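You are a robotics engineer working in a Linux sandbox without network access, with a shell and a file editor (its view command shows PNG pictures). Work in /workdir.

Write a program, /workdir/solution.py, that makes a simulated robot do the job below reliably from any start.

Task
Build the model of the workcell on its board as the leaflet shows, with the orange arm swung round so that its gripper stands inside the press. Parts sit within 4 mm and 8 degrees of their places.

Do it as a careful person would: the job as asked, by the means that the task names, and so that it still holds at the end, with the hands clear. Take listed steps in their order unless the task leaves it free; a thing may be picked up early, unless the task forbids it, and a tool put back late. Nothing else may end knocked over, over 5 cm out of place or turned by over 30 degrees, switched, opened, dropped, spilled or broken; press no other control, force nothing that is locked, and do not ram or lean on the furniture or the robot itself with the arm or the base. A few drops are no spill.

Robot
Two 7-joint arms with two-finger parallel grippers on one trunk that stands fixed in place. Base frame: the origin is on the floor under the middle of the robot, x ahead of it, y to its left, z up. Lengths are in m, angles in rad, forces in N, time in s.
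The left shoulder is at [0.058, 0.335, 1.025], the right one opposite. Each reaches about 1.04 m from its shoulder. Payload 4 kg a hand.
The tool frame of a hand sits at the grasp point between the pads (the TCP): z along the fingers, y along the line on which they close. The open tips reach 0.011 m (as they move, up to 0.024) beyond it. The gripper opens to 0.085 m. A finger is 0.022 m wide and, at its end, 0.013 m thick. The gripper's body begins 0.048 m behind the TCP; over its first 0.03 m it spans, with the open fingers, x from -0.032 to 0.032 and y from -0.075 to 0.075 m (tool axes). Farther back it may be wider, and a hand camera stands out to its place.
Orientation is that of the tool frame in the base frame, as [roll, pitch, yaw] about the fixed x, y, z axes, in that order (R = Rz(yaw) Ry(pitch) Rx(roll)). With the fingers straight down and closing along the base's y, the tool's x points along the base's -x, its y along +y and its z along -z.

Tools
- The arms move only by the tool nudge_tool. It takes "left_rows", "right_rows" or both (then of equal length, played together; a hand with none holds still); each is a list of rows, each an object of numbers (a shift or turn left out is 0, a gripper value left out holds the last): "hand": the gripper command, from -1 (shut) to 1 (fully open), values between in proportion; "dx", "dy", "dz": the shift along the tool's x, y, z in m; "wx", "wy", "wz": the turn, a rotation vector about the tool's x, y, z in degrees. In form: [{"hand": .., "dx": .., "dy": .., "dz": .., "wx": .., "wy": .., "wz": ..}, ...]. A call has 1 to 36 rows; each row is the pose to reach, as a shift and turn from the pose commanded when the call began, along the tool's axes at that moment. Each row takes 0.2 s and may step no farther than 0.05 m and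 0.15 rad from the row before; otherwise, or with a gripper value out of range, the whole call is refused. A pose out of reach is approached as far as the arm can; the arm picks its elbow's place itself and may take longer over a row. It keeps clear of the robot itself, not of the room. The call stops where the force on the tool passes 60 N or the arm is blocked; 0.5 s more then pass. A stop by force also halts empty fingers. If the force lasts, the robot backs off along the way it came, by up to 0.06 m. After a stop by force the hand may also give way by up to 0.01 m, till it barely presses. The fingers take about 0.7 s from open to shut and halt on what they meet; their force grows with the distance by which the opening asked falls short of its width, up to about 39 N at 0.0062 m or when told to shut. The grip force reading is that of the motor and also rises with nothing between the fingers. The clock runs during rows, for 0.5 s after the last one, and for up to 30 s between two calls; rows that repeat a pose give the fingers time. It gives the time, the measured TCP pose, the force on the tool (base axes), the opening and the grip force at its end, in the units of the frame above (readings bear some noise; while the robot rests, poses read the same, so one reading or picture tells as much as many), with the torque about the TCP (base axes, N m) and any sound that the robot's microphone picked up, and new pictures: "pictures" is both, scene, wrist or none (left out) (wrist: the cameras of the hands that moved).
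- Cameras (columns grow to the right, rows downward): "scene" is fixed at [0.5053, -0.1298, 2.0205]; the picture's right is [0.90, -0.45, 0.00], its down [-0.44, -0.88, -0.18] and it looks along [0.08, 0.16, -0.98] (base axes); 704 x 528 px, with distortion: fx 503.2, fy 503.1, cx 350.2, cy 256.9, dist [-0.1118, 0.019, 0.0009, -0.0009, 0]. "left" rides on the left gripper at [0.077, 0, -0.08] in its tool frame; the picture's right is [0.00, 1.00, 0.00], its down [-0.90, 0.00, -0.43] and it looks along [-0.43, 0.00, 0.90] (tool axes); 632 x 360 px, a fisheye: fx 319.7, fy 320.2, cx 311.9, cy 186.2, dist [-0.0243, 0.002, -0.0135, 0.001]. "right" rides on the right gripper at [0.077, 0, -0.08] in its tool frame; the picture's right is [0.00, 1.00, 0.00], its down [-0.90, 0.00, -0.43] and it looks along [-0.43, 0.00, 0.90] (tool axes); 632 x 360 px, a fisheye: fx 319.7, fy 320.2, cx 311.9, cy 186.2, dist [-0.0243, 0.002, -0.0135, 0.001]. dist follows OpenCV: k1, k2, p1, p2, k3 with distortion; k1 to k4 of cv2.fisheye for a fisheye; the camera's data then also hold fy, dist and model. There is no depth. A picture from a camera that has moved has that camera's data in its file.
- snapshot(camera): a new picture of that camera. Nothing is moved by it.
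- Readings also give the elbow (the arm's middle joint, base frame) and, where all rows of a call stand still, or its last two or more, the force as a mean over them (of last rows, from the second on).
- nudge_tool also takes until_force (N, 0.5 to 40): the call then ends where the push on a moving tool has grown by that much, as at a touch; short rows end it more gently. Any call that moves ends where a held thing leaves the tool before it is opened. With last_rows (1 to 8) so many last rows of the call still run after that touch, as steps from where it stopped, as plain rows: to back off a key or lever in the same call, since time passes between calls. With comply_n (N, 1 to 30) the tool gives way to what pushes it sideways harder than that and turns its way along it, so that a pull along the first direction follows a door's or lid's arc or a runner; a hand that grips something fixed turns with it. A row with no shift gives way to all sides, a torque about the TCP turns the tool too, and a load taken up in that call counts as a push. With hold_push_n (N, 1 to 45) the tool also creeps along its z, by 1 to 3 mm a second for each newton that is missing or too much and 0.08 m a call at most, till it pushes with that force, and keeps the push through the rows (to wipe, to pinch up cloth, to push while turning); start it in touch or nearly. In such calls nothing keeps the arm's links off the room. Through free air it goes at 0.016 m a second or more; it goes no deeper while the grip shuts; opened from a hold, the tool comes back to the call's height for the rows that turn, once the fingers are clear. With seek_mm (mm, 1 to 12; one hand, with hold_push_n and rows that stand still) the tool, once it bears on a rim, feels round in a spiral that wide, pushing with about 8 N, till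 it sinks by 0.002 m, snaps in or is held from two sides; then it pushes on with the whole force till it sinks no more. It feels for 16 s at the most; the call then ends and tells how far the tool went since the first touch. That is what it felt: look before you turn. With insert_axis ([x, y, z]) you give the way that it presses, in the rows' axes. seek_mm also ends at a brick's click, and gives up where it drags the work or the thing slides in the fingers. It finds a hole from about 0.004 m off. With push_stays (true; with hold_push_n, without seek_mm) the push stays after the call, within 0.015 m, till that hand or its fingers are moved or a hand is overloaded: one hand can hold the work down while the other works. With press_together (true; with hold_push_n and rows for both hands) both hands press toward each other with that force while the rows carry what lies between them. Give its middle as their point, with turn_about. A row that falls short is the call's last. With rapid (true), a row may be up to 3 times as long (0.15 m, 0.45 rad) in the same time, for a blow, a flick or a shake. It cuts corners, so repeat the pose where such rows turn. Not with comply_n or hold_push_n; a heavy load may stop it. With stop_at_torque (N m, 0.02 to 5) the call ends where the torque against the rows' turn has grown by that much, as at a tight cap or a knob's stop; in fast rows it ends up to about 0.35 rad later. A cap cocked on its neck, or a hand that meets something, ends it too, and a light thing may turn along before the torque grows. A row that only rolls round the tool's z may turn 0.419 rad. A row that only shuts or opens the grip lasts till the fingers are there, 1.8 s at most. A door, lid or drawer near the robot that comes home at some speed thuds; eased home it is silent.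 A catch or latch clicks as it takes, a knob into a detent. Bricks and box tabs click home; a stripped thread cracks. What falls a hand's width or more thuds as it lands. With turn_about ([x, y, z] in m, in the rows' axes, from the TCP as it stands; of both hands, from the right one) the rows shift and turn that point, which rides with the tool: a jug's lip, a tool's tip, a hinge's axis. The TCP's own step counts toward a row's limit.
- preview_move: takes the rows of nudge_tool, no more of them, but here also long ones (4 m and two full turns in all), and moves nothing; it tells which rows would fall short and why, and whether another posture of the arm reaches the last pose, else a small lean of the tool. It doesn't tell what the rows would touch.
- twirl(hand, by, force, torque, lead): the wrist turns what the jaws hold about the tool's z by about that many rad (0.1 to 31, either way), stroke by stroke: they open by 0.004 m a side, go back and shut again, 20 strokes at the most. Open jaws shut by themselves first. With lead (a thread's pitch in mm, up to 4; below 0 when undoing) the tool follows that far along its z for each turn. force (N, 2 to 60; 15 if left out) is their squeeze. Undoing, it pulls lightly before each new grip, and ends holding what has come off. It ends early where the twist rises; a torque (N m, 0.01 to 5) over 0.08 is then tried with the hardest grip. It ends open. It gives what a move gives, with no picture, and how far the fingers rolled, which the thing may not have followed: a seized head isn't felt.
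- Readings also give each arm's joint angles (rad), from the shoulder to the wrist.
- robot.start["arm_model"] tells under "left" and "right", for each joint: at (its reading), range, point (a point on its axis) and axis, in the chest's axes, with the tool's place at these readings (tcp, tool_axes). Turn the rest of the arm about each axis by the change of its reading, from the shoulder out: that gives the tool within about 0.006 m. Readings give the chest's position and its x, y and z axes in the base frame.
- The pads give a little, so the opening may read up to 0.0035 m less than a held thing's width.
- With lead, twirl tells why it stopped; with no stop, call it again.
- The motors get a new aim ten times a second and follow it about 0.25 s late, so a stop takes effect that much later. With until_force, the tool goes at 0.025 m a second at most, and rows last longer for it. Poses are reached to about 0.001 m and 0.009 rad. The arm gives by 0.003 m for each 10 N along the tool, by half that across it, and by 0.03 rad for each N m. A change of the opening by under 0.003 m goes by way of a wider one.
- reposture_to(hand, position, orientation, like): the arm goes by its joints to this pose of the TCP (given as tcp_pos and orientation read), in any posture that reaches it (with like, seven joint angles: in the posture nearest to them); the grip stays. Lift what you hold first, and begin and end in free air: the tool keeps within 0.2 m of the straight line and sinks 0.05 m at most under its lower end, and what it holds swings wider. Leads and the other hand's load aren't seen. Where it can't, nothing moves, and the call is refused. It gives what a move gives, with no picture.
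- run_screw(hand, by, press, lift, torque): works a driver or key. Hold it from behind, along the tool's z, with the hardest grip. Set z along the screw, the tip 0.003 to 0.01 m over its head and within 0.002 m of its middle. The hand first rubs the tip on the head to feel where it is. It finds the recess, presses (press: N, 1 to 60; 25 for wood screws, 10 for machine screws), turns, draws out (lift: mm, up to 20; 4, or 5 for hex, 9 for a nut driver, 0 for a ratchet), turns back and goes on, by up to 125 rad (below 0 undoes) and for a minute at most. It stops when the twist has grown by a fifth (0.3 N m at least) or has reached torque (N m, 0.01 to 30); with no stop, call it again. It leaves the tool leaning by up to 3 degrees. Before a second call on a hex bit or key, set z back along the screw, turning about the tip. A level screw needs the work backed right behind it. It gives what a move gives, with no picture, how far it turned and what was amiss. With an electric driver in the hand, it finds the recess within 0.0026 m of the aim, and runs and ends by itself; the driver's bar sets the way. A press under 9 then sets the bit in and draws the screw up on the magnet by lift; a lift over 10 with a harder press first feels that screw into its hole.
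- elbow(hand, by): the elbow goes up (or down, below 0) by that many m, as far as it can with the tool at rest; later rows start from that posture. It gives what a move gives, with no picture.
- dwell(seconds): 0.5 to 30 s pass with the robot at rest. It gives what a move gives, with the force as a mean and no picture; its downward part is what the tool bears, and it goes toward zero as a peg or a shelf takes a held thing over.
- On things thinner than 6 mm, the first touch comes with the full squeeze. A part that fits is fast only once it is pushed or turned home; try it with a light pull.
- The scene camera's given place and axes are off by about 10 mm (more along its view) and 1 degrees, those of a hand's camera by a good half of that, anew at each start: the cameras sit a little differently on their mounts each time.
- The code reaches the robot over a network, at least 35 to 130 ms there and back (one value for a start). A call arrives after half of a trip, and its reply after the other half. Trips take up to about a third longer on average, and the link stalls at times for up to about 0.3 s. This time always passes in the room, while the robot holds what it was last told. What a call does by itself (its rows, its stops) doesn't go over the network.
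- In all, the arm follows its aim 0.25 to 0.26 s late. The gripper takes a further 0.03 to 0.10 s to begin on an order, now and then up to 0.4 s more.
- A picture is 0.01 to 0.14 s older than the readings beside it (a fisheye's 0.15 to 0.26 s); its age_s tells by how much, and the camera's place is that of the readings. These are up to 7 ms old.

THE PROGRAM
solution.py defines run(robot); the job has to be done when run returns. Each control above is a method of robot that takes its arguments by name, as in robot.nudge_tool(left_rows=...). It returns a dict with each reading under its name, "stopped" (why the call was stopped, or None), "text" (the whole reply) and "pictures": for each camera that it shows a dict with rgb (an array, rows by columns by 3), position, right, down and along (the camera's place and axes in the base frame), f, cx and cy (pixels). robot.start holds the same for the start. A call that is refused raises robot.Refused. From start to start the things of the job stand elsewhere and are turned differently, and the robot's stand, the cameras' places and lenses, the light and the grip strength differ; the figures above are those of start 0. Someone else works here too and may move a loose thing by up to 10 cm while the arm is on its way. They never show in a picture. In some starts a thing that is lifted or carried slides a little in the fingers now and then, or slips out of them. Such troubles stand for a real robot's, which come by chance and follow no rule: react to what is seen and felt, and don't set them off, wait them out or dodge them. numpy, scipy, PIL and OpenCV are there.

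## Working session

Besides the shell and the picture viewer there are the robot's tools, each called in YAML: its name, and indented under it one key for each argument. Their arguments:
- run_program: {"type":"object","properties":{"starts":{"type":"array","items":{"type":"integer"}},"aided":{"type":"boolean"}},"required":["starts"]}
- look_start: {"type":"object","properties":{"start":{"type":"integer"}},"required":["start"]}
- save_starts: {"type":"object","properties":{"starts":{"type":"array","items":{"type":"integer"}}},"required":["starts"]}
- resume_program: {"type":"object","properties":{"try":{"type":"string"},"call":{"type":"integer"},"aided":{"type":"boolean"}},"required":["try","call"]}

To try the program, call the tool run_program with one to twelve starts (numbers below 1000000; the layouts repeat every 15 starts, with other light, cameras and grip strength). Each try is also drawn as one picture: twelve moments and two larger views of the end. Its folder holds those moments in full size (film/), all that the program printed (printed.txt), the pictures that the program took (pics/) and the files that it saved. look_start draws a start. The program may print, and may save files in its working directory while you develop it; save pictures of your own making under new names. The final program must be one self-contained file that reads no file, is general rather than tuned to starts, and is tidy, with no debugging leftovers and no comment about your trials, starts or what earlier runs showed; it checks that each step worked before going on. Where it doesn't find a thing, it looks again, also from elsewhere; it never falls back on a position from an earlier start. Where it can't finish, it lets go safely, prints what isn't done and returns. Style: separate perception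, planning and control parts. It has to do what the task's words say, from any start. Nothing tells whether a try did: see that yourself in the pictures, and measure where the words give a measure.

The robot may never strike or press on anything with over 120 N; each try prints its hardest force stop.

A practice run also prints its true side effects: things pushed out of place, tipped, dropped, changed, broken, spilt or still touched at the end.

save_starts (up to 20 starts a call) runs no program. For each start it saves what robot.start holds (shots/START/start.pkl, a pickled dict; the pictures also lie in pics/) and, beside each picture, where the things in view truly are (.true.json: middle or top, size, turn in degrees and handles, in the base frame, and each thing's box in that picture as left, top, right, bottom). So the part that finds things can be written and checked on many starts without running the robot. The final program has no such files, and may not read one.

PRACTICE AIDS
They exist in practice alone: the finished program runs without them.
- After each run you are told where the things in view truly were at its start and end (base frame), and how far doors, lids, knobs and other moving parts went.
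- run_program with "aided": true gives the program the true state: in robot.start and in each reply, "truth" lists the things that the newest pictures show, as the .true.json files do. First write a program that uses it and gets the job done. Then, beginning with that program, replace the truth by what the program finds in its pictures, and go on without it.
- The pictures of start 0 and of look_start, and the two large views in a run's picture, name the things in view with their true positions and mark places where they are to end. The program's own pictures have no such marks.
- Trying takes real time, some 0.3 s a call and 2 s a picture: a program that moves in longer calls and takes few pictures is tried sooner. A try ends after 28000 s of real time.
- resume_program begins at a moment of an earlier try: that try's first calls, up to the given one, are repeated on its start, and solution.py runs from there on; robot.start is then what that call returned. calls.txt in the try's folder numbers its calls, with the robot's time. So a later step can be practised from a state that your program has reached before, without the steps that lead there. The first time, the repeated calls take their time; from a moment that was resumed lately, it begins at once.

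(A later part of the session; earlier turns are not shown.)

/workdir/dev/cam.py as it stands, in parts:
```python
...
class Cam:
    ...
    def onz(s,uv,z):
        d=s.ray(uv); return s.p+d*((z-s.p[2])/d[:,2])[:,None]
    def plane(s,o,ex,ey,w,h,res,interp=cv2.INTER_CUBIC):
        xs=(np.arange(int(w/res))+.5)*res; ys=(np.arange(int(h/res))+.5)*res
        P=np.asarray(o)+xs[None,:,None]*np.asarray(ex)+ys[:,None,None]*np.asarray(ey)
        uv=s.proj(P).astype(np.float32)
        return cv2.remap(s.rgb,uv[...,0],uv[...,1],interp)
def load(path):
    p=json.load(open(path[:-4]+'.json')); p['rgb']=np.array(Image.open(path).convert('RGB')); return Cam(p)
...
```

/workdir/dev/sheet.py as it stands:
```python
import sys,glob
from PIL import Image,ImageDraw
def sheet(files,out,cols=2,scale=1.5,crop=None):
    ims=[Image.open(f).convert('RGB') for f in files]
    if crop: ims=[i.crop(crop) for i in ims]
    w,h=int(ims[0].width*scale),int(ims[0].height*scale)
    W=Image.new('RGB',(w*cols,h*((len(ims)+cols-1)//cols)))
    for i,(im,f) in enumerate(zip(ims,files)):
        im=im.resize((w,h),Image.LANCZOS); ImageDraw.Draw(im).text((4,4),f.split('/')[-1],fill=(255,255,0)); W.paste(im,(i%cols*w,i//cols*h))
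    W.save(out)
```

View /workdir/v/a.png

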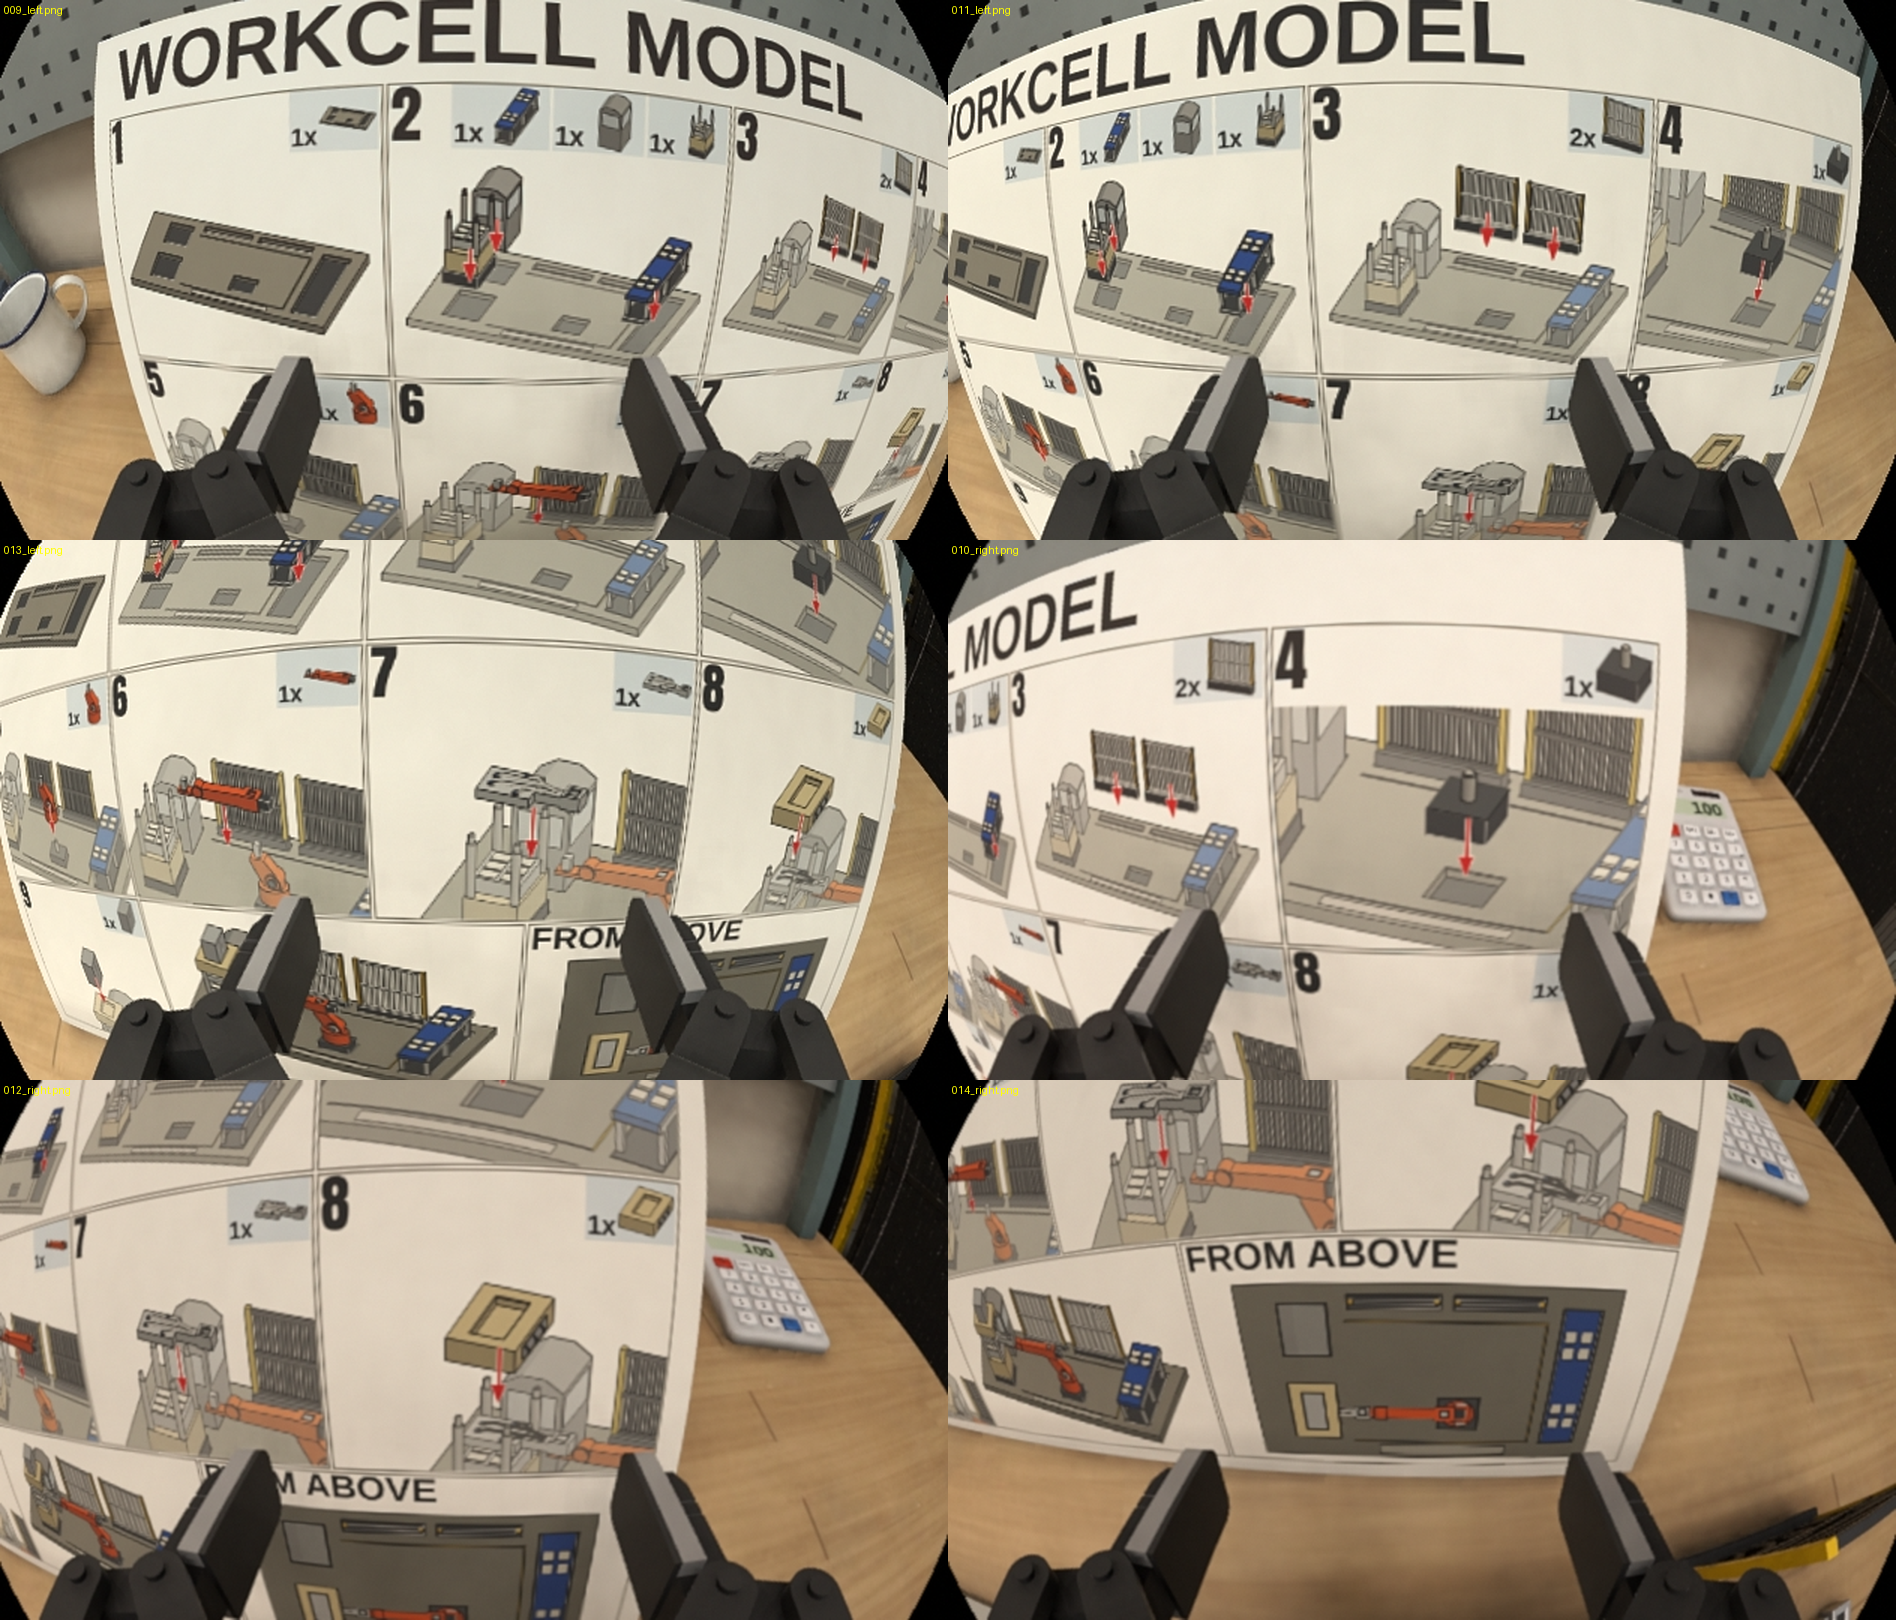

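View /workdir/v/b.png

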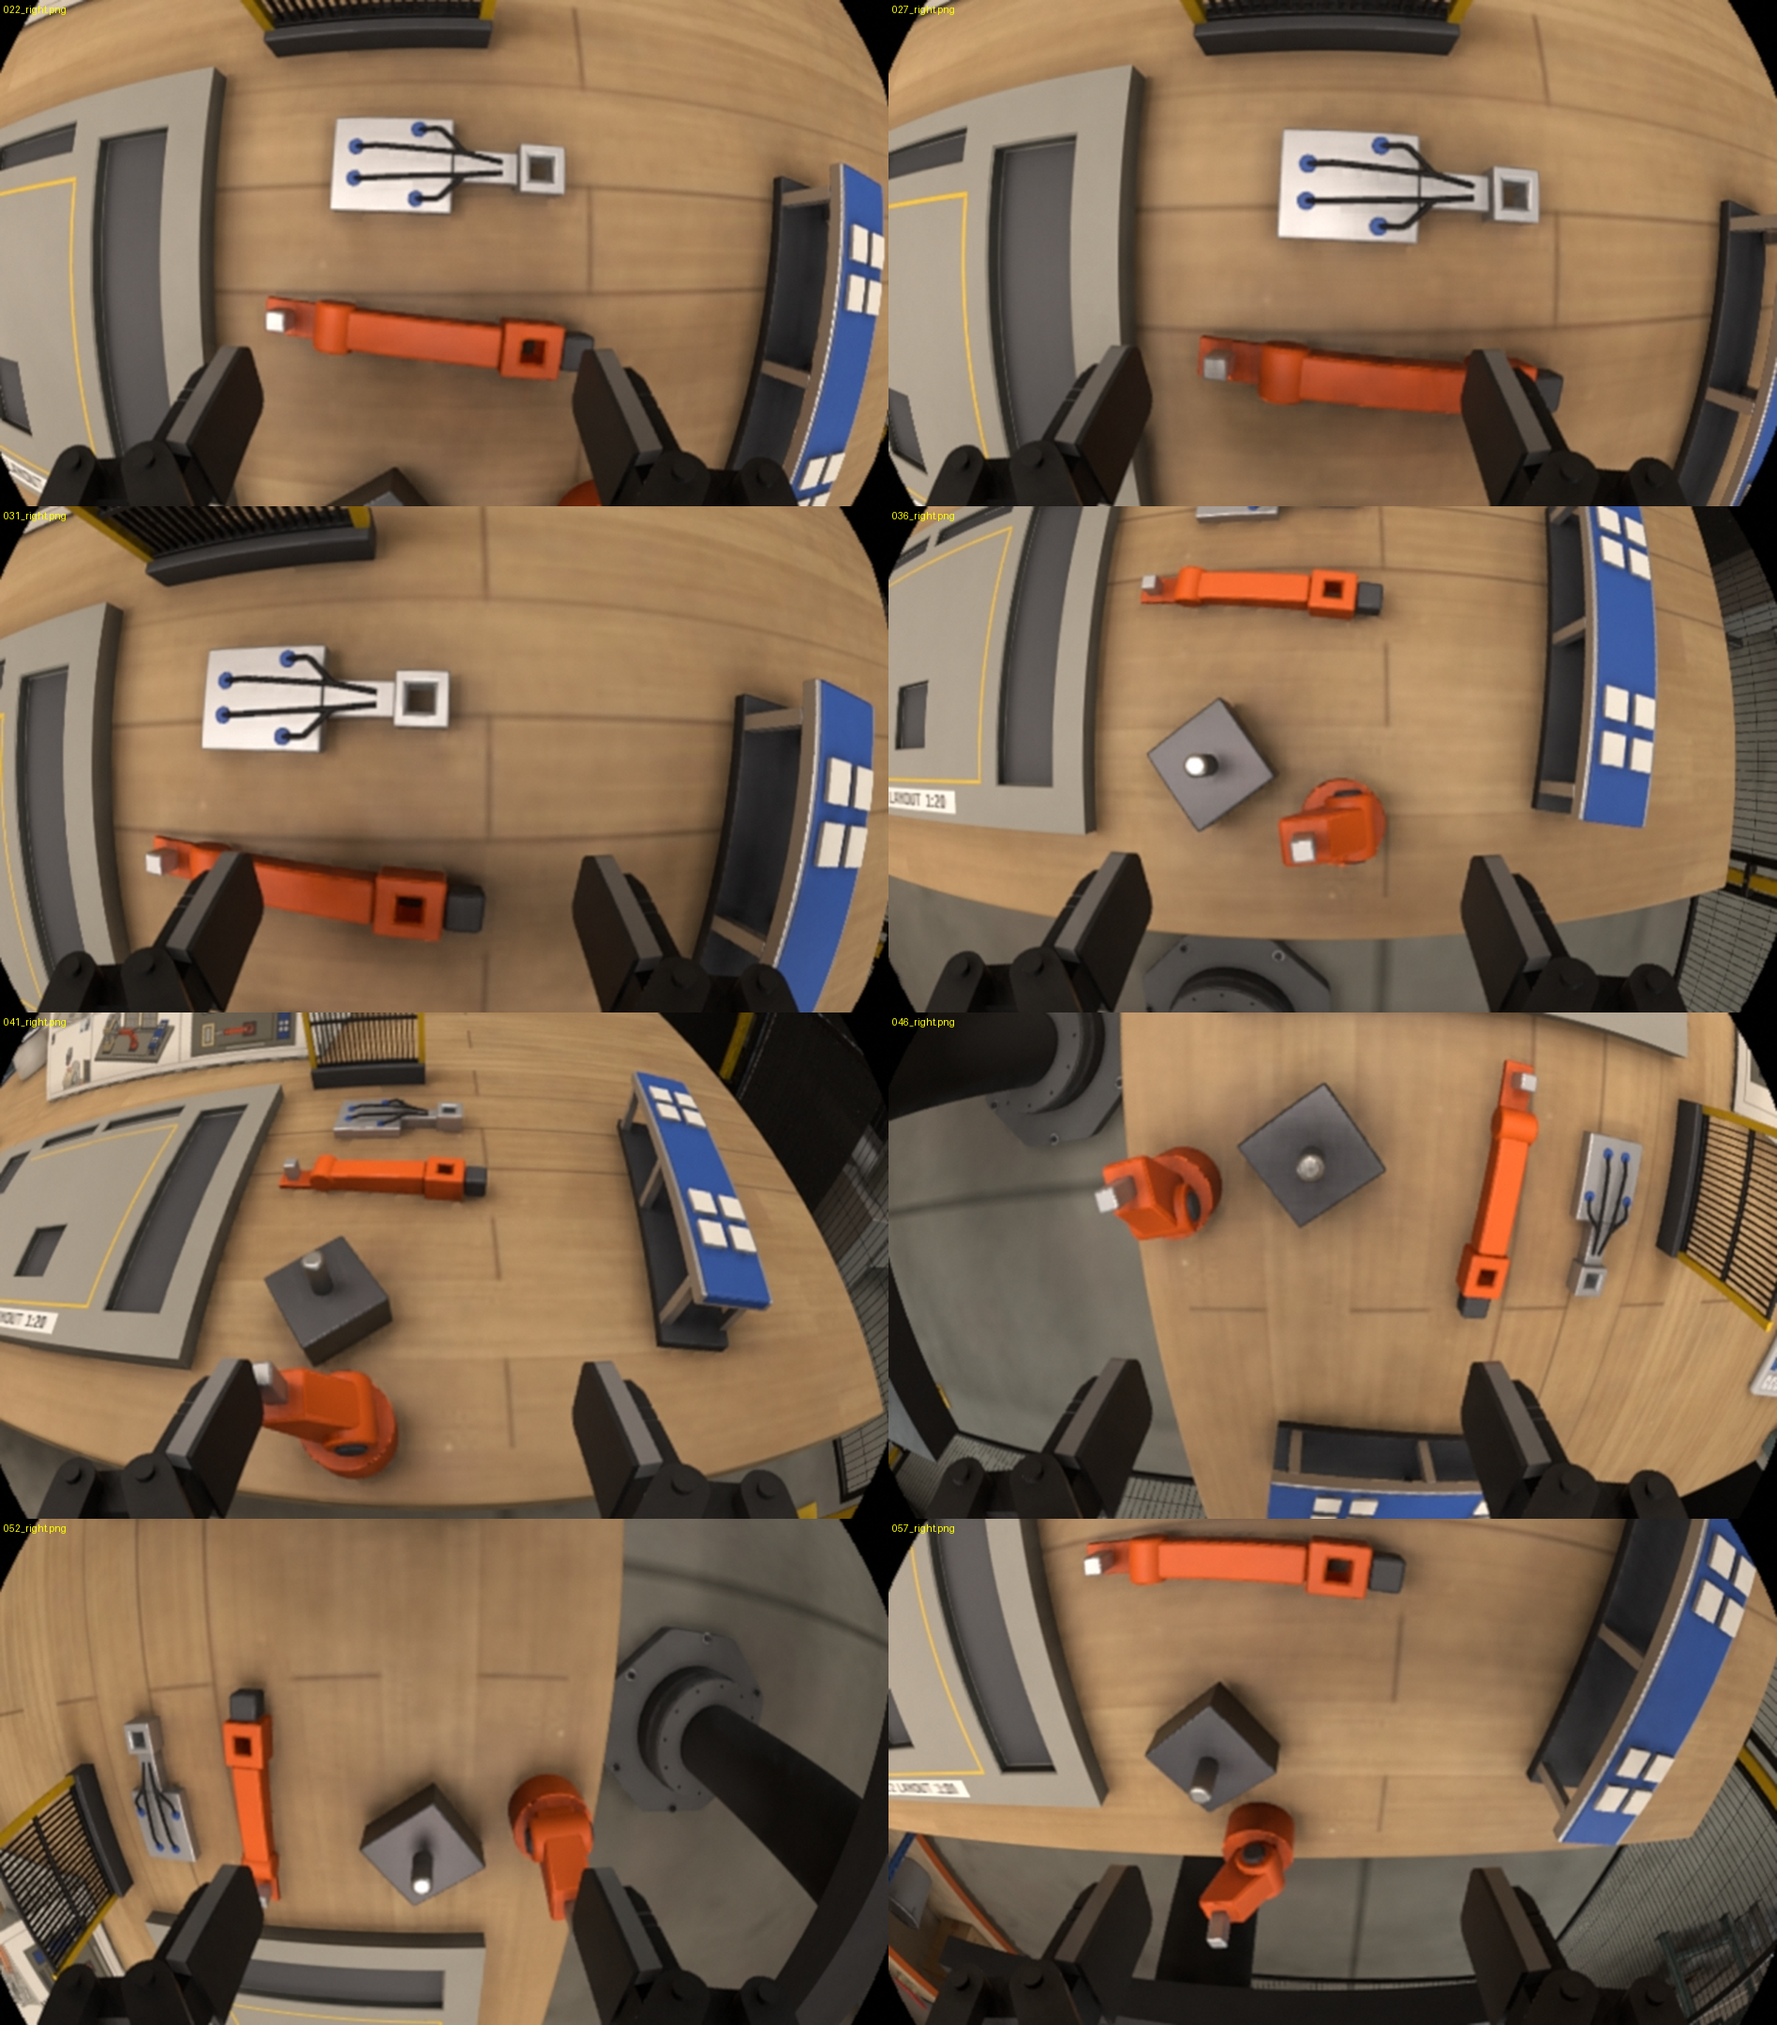

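```bash
cd /workdir; python3 -c "
import sys,glob; sys.path.insert(0,'dev')
from sheet import *
a=sorted(glob.glob('runs/005_start2/pics/*_left.png'))[1:]
b=sorted(glob.glob('runs/005_start2/pics/*_right.png'))[1:]
sheet(b[11:15]+a[1:3],'v/a.png',2,1.5)
sheet(a[3:11],'v/b.png',2,1.4)
"
```

```text
(no output)
```

View /workdir/v/a.png

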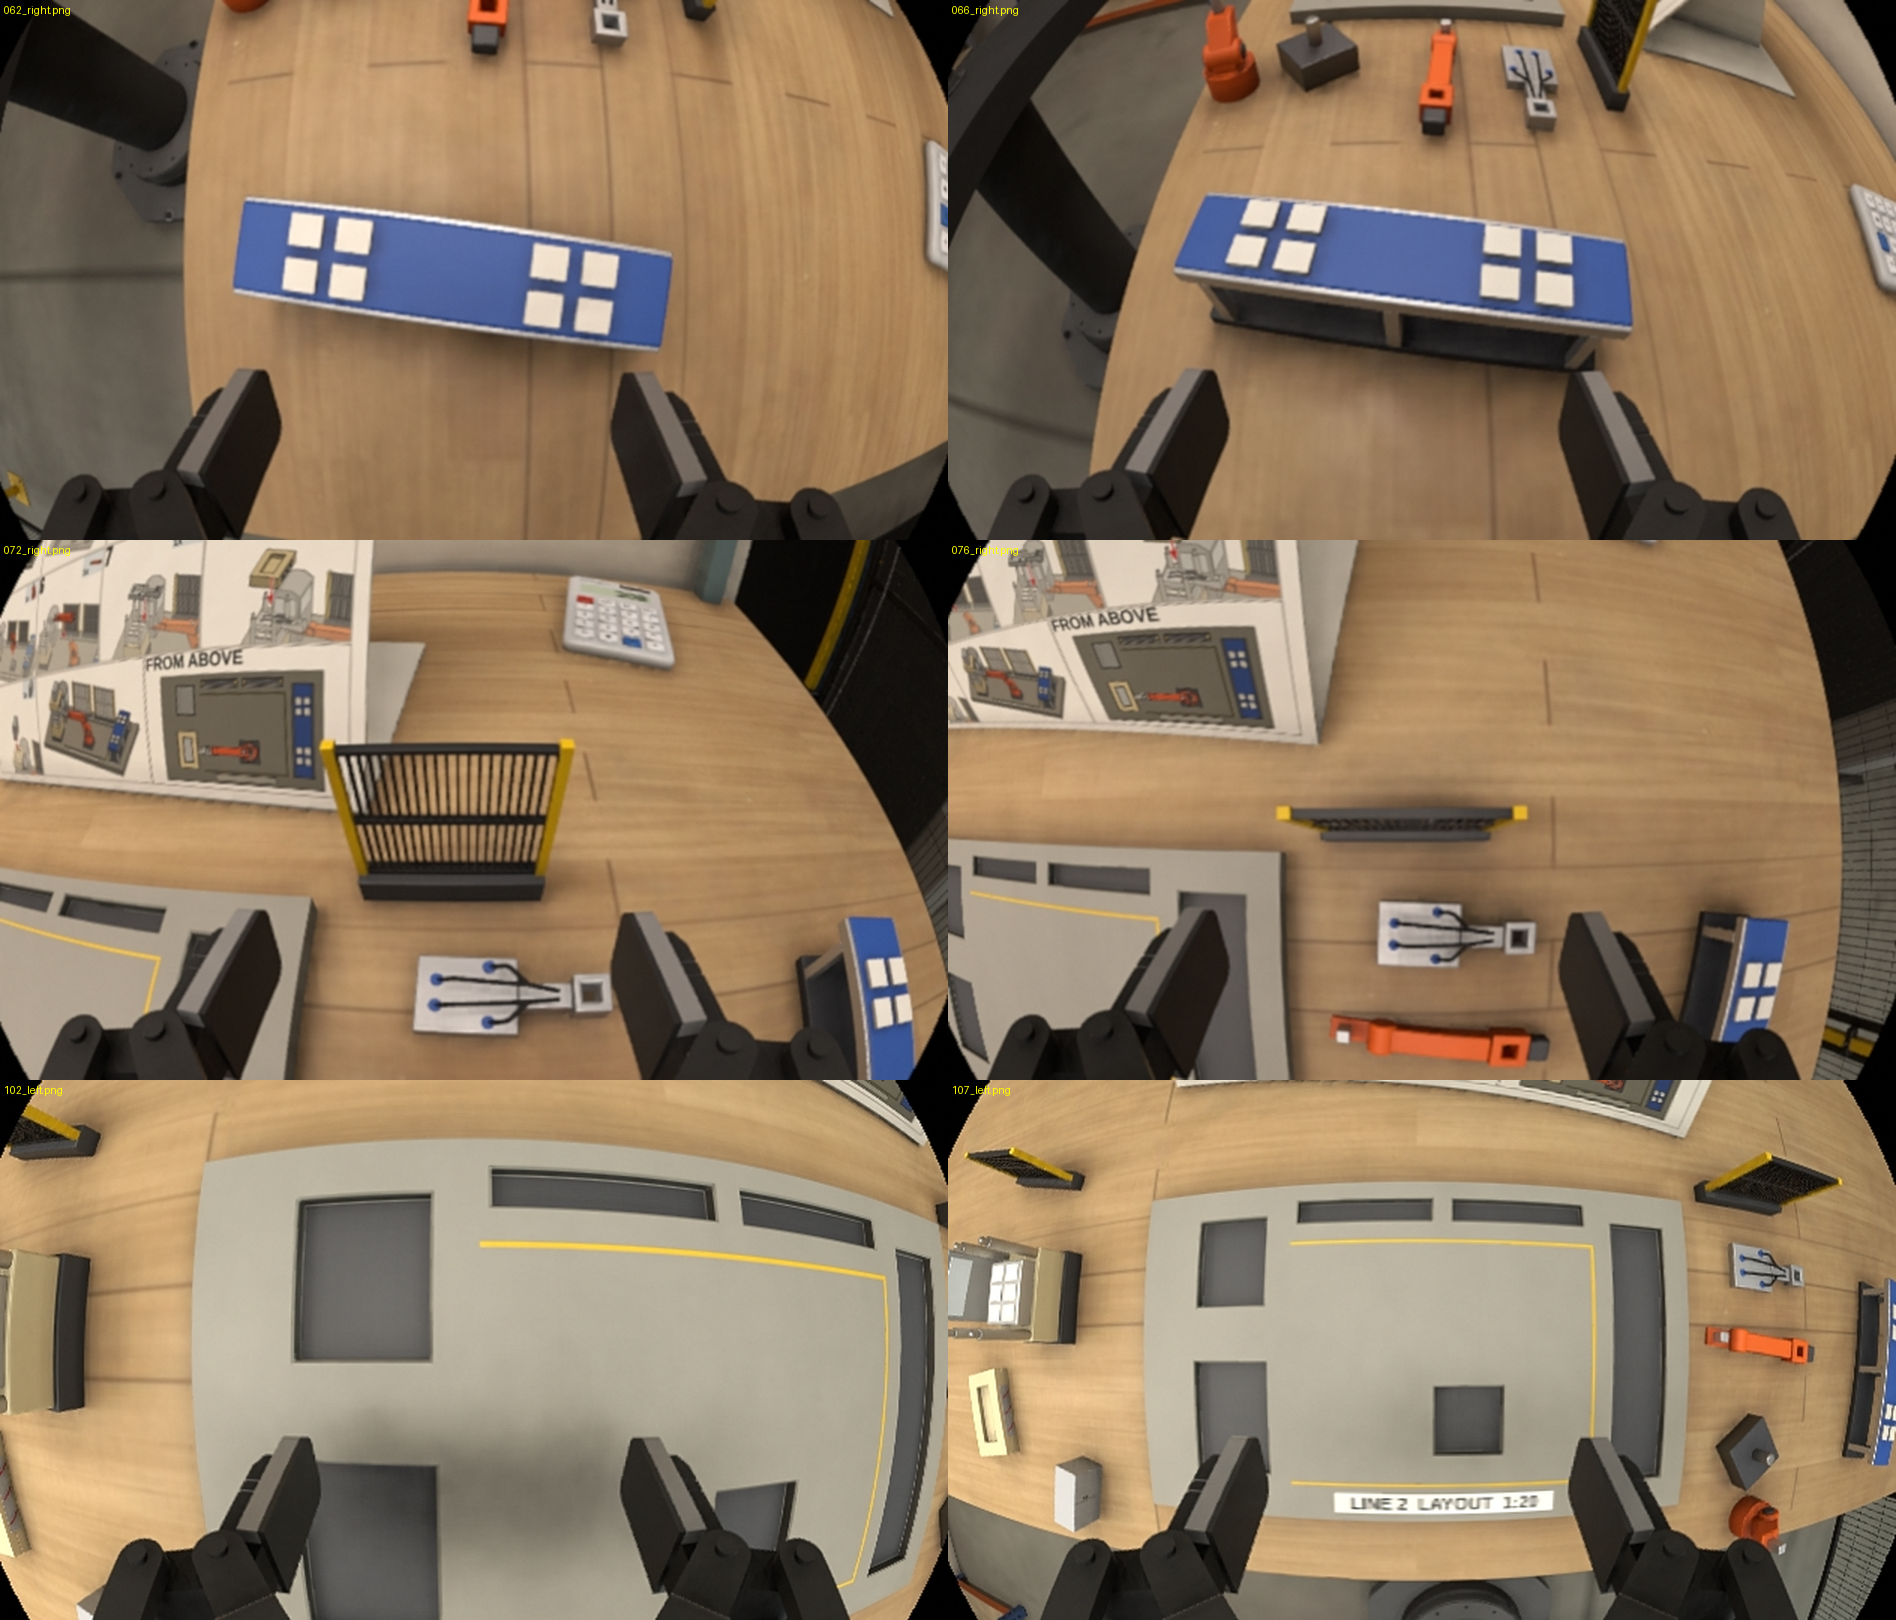

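View /workdir/v/b.png

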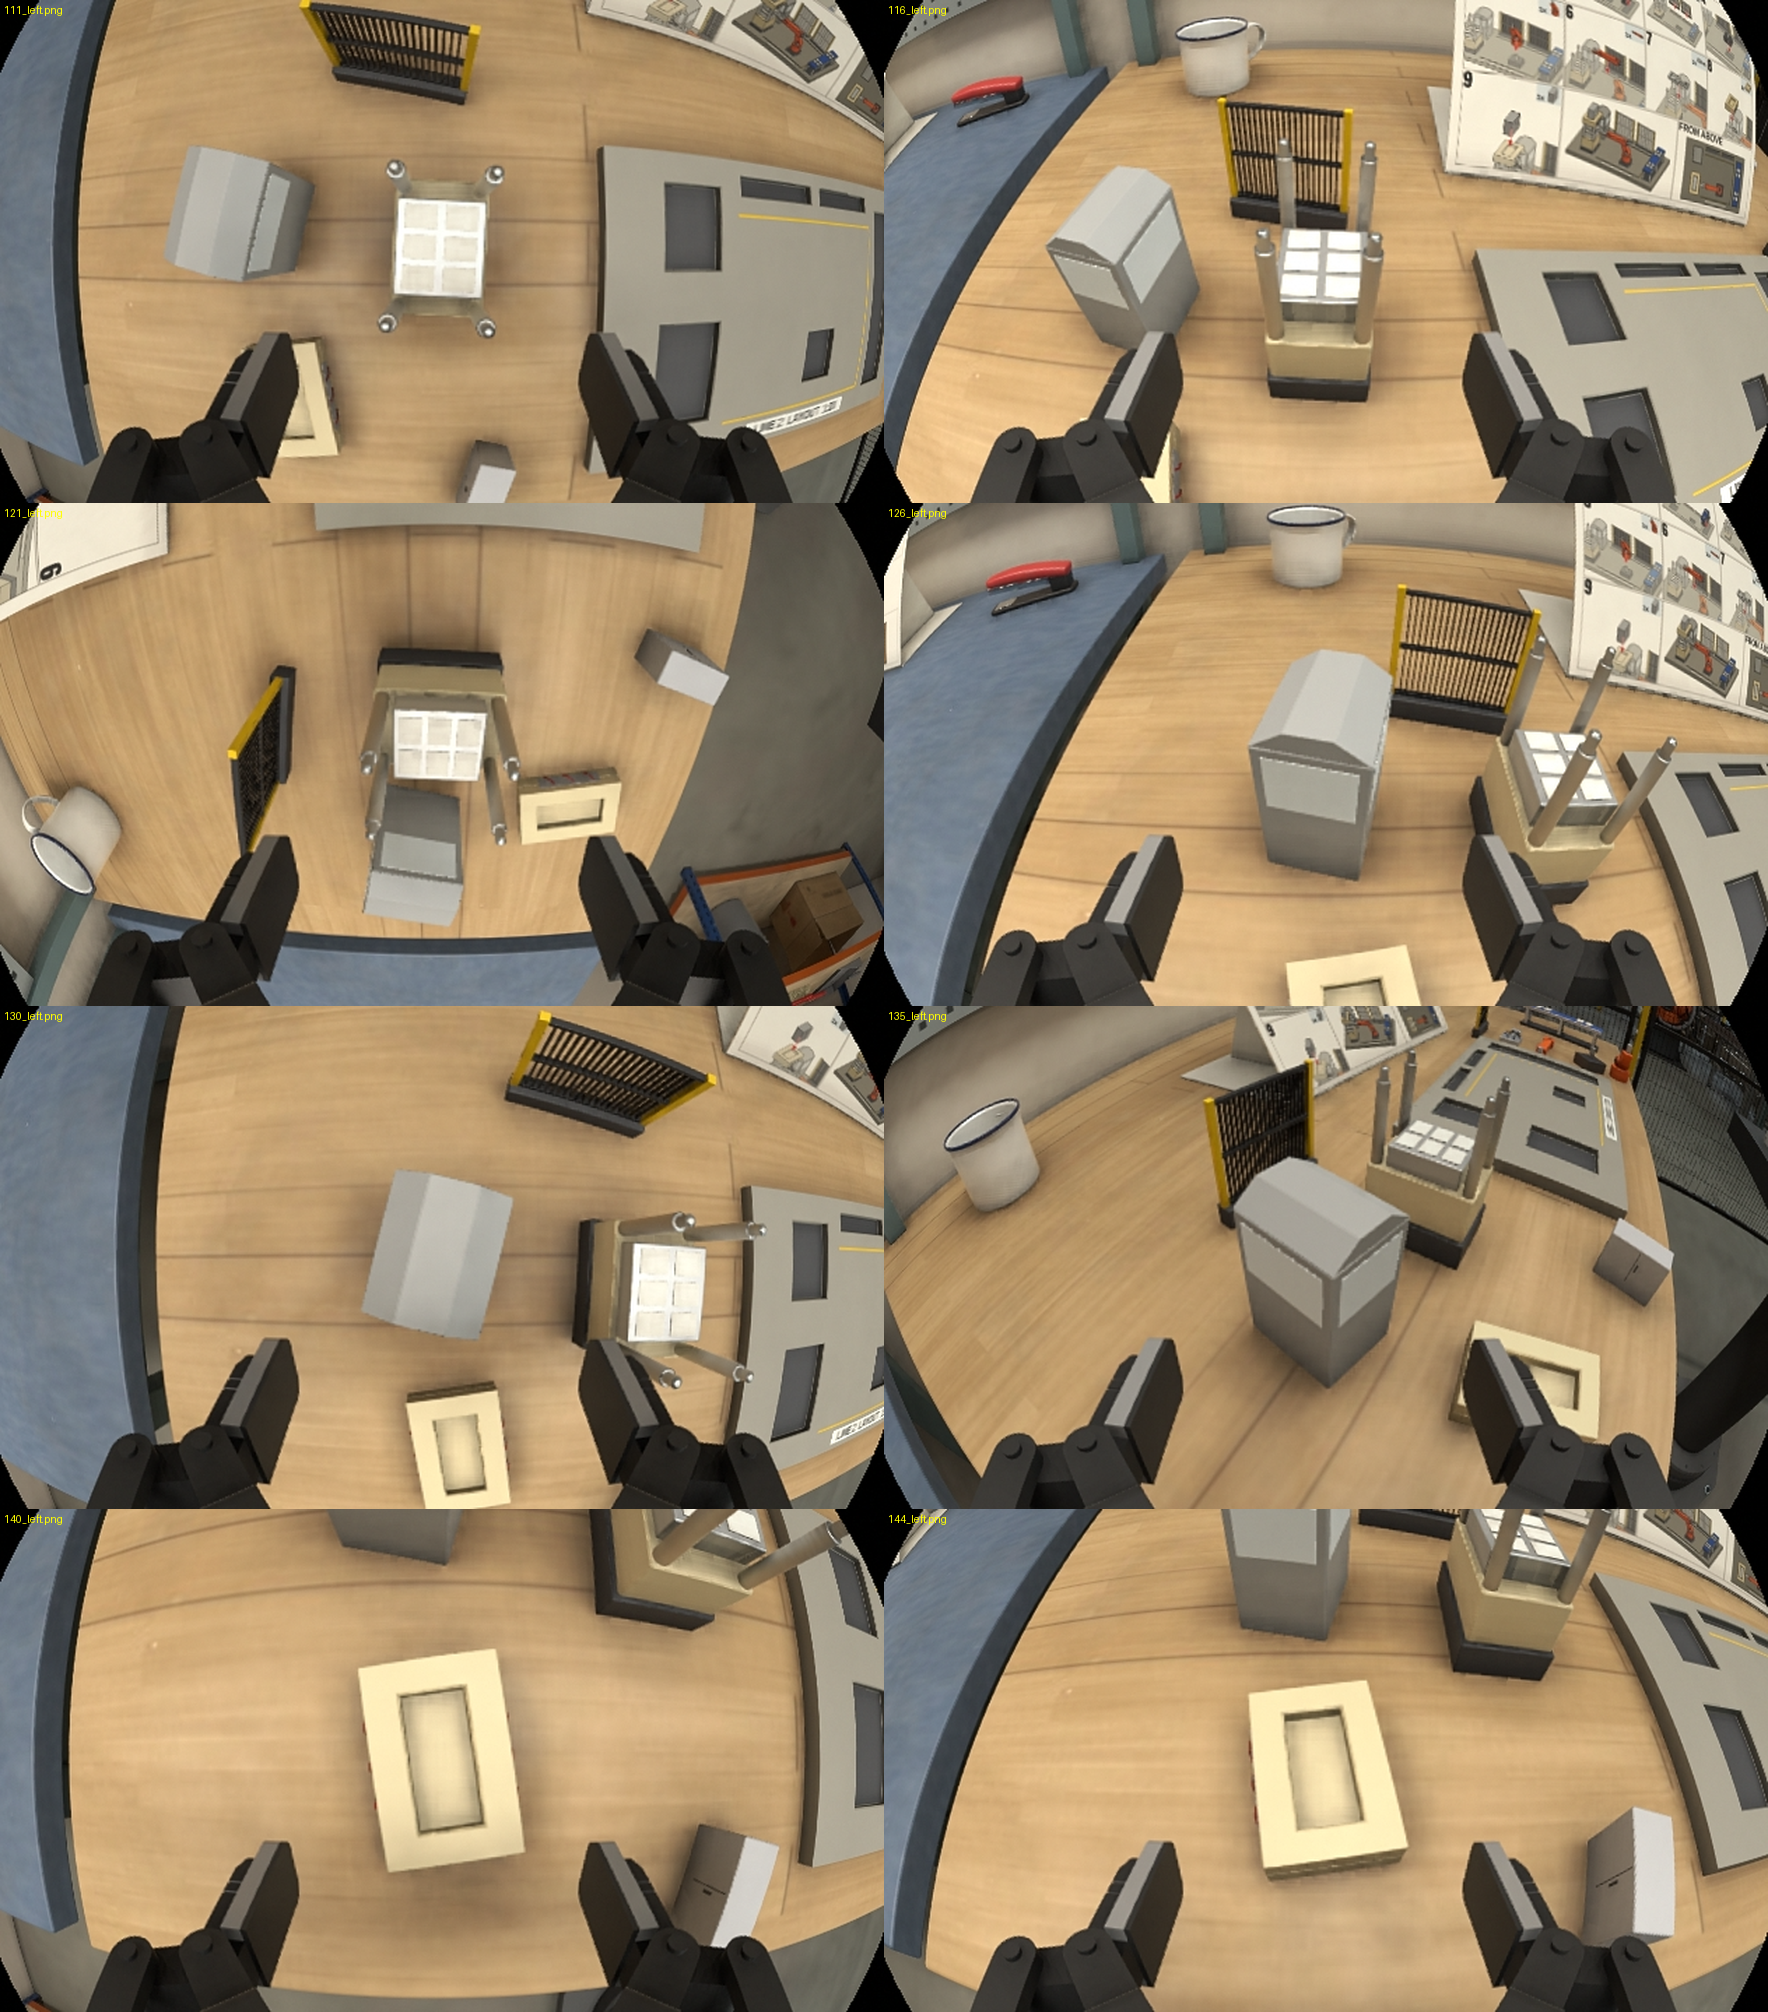

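```bash
cd /workdir/dev; cat > c1.py <<'E'
from cam import *
from scipy.optimize import least_squares
from scipy.spatial.transform import Rotation as Rot
c=load('../runs/005_start2/pics/107_left.png')
uv=np.array([[1153-948,1198-1080],[1680-948,1201-1080],[1676-948,1508-1080],[1156-948,1512-1080]])/1.5-1/6
print(c.onz(uv,0.754))
img=c.plane([0.82,0.33,0.754],[0,-1,0],[-1,0,0],0.44,0.27,0.00025)
Image.fromarray(img).save('../v/a.png')
E
python3 c1.py
```

```text
[[ 0.80410322  0.30597694  0.754     ]
 [ 0.80120951 -0.0832155   0.754     ]
 [ 0.57603113 -0.07932805  0.754     ]
 [ 0.57227343  0.30311218  0.754     ]]
```

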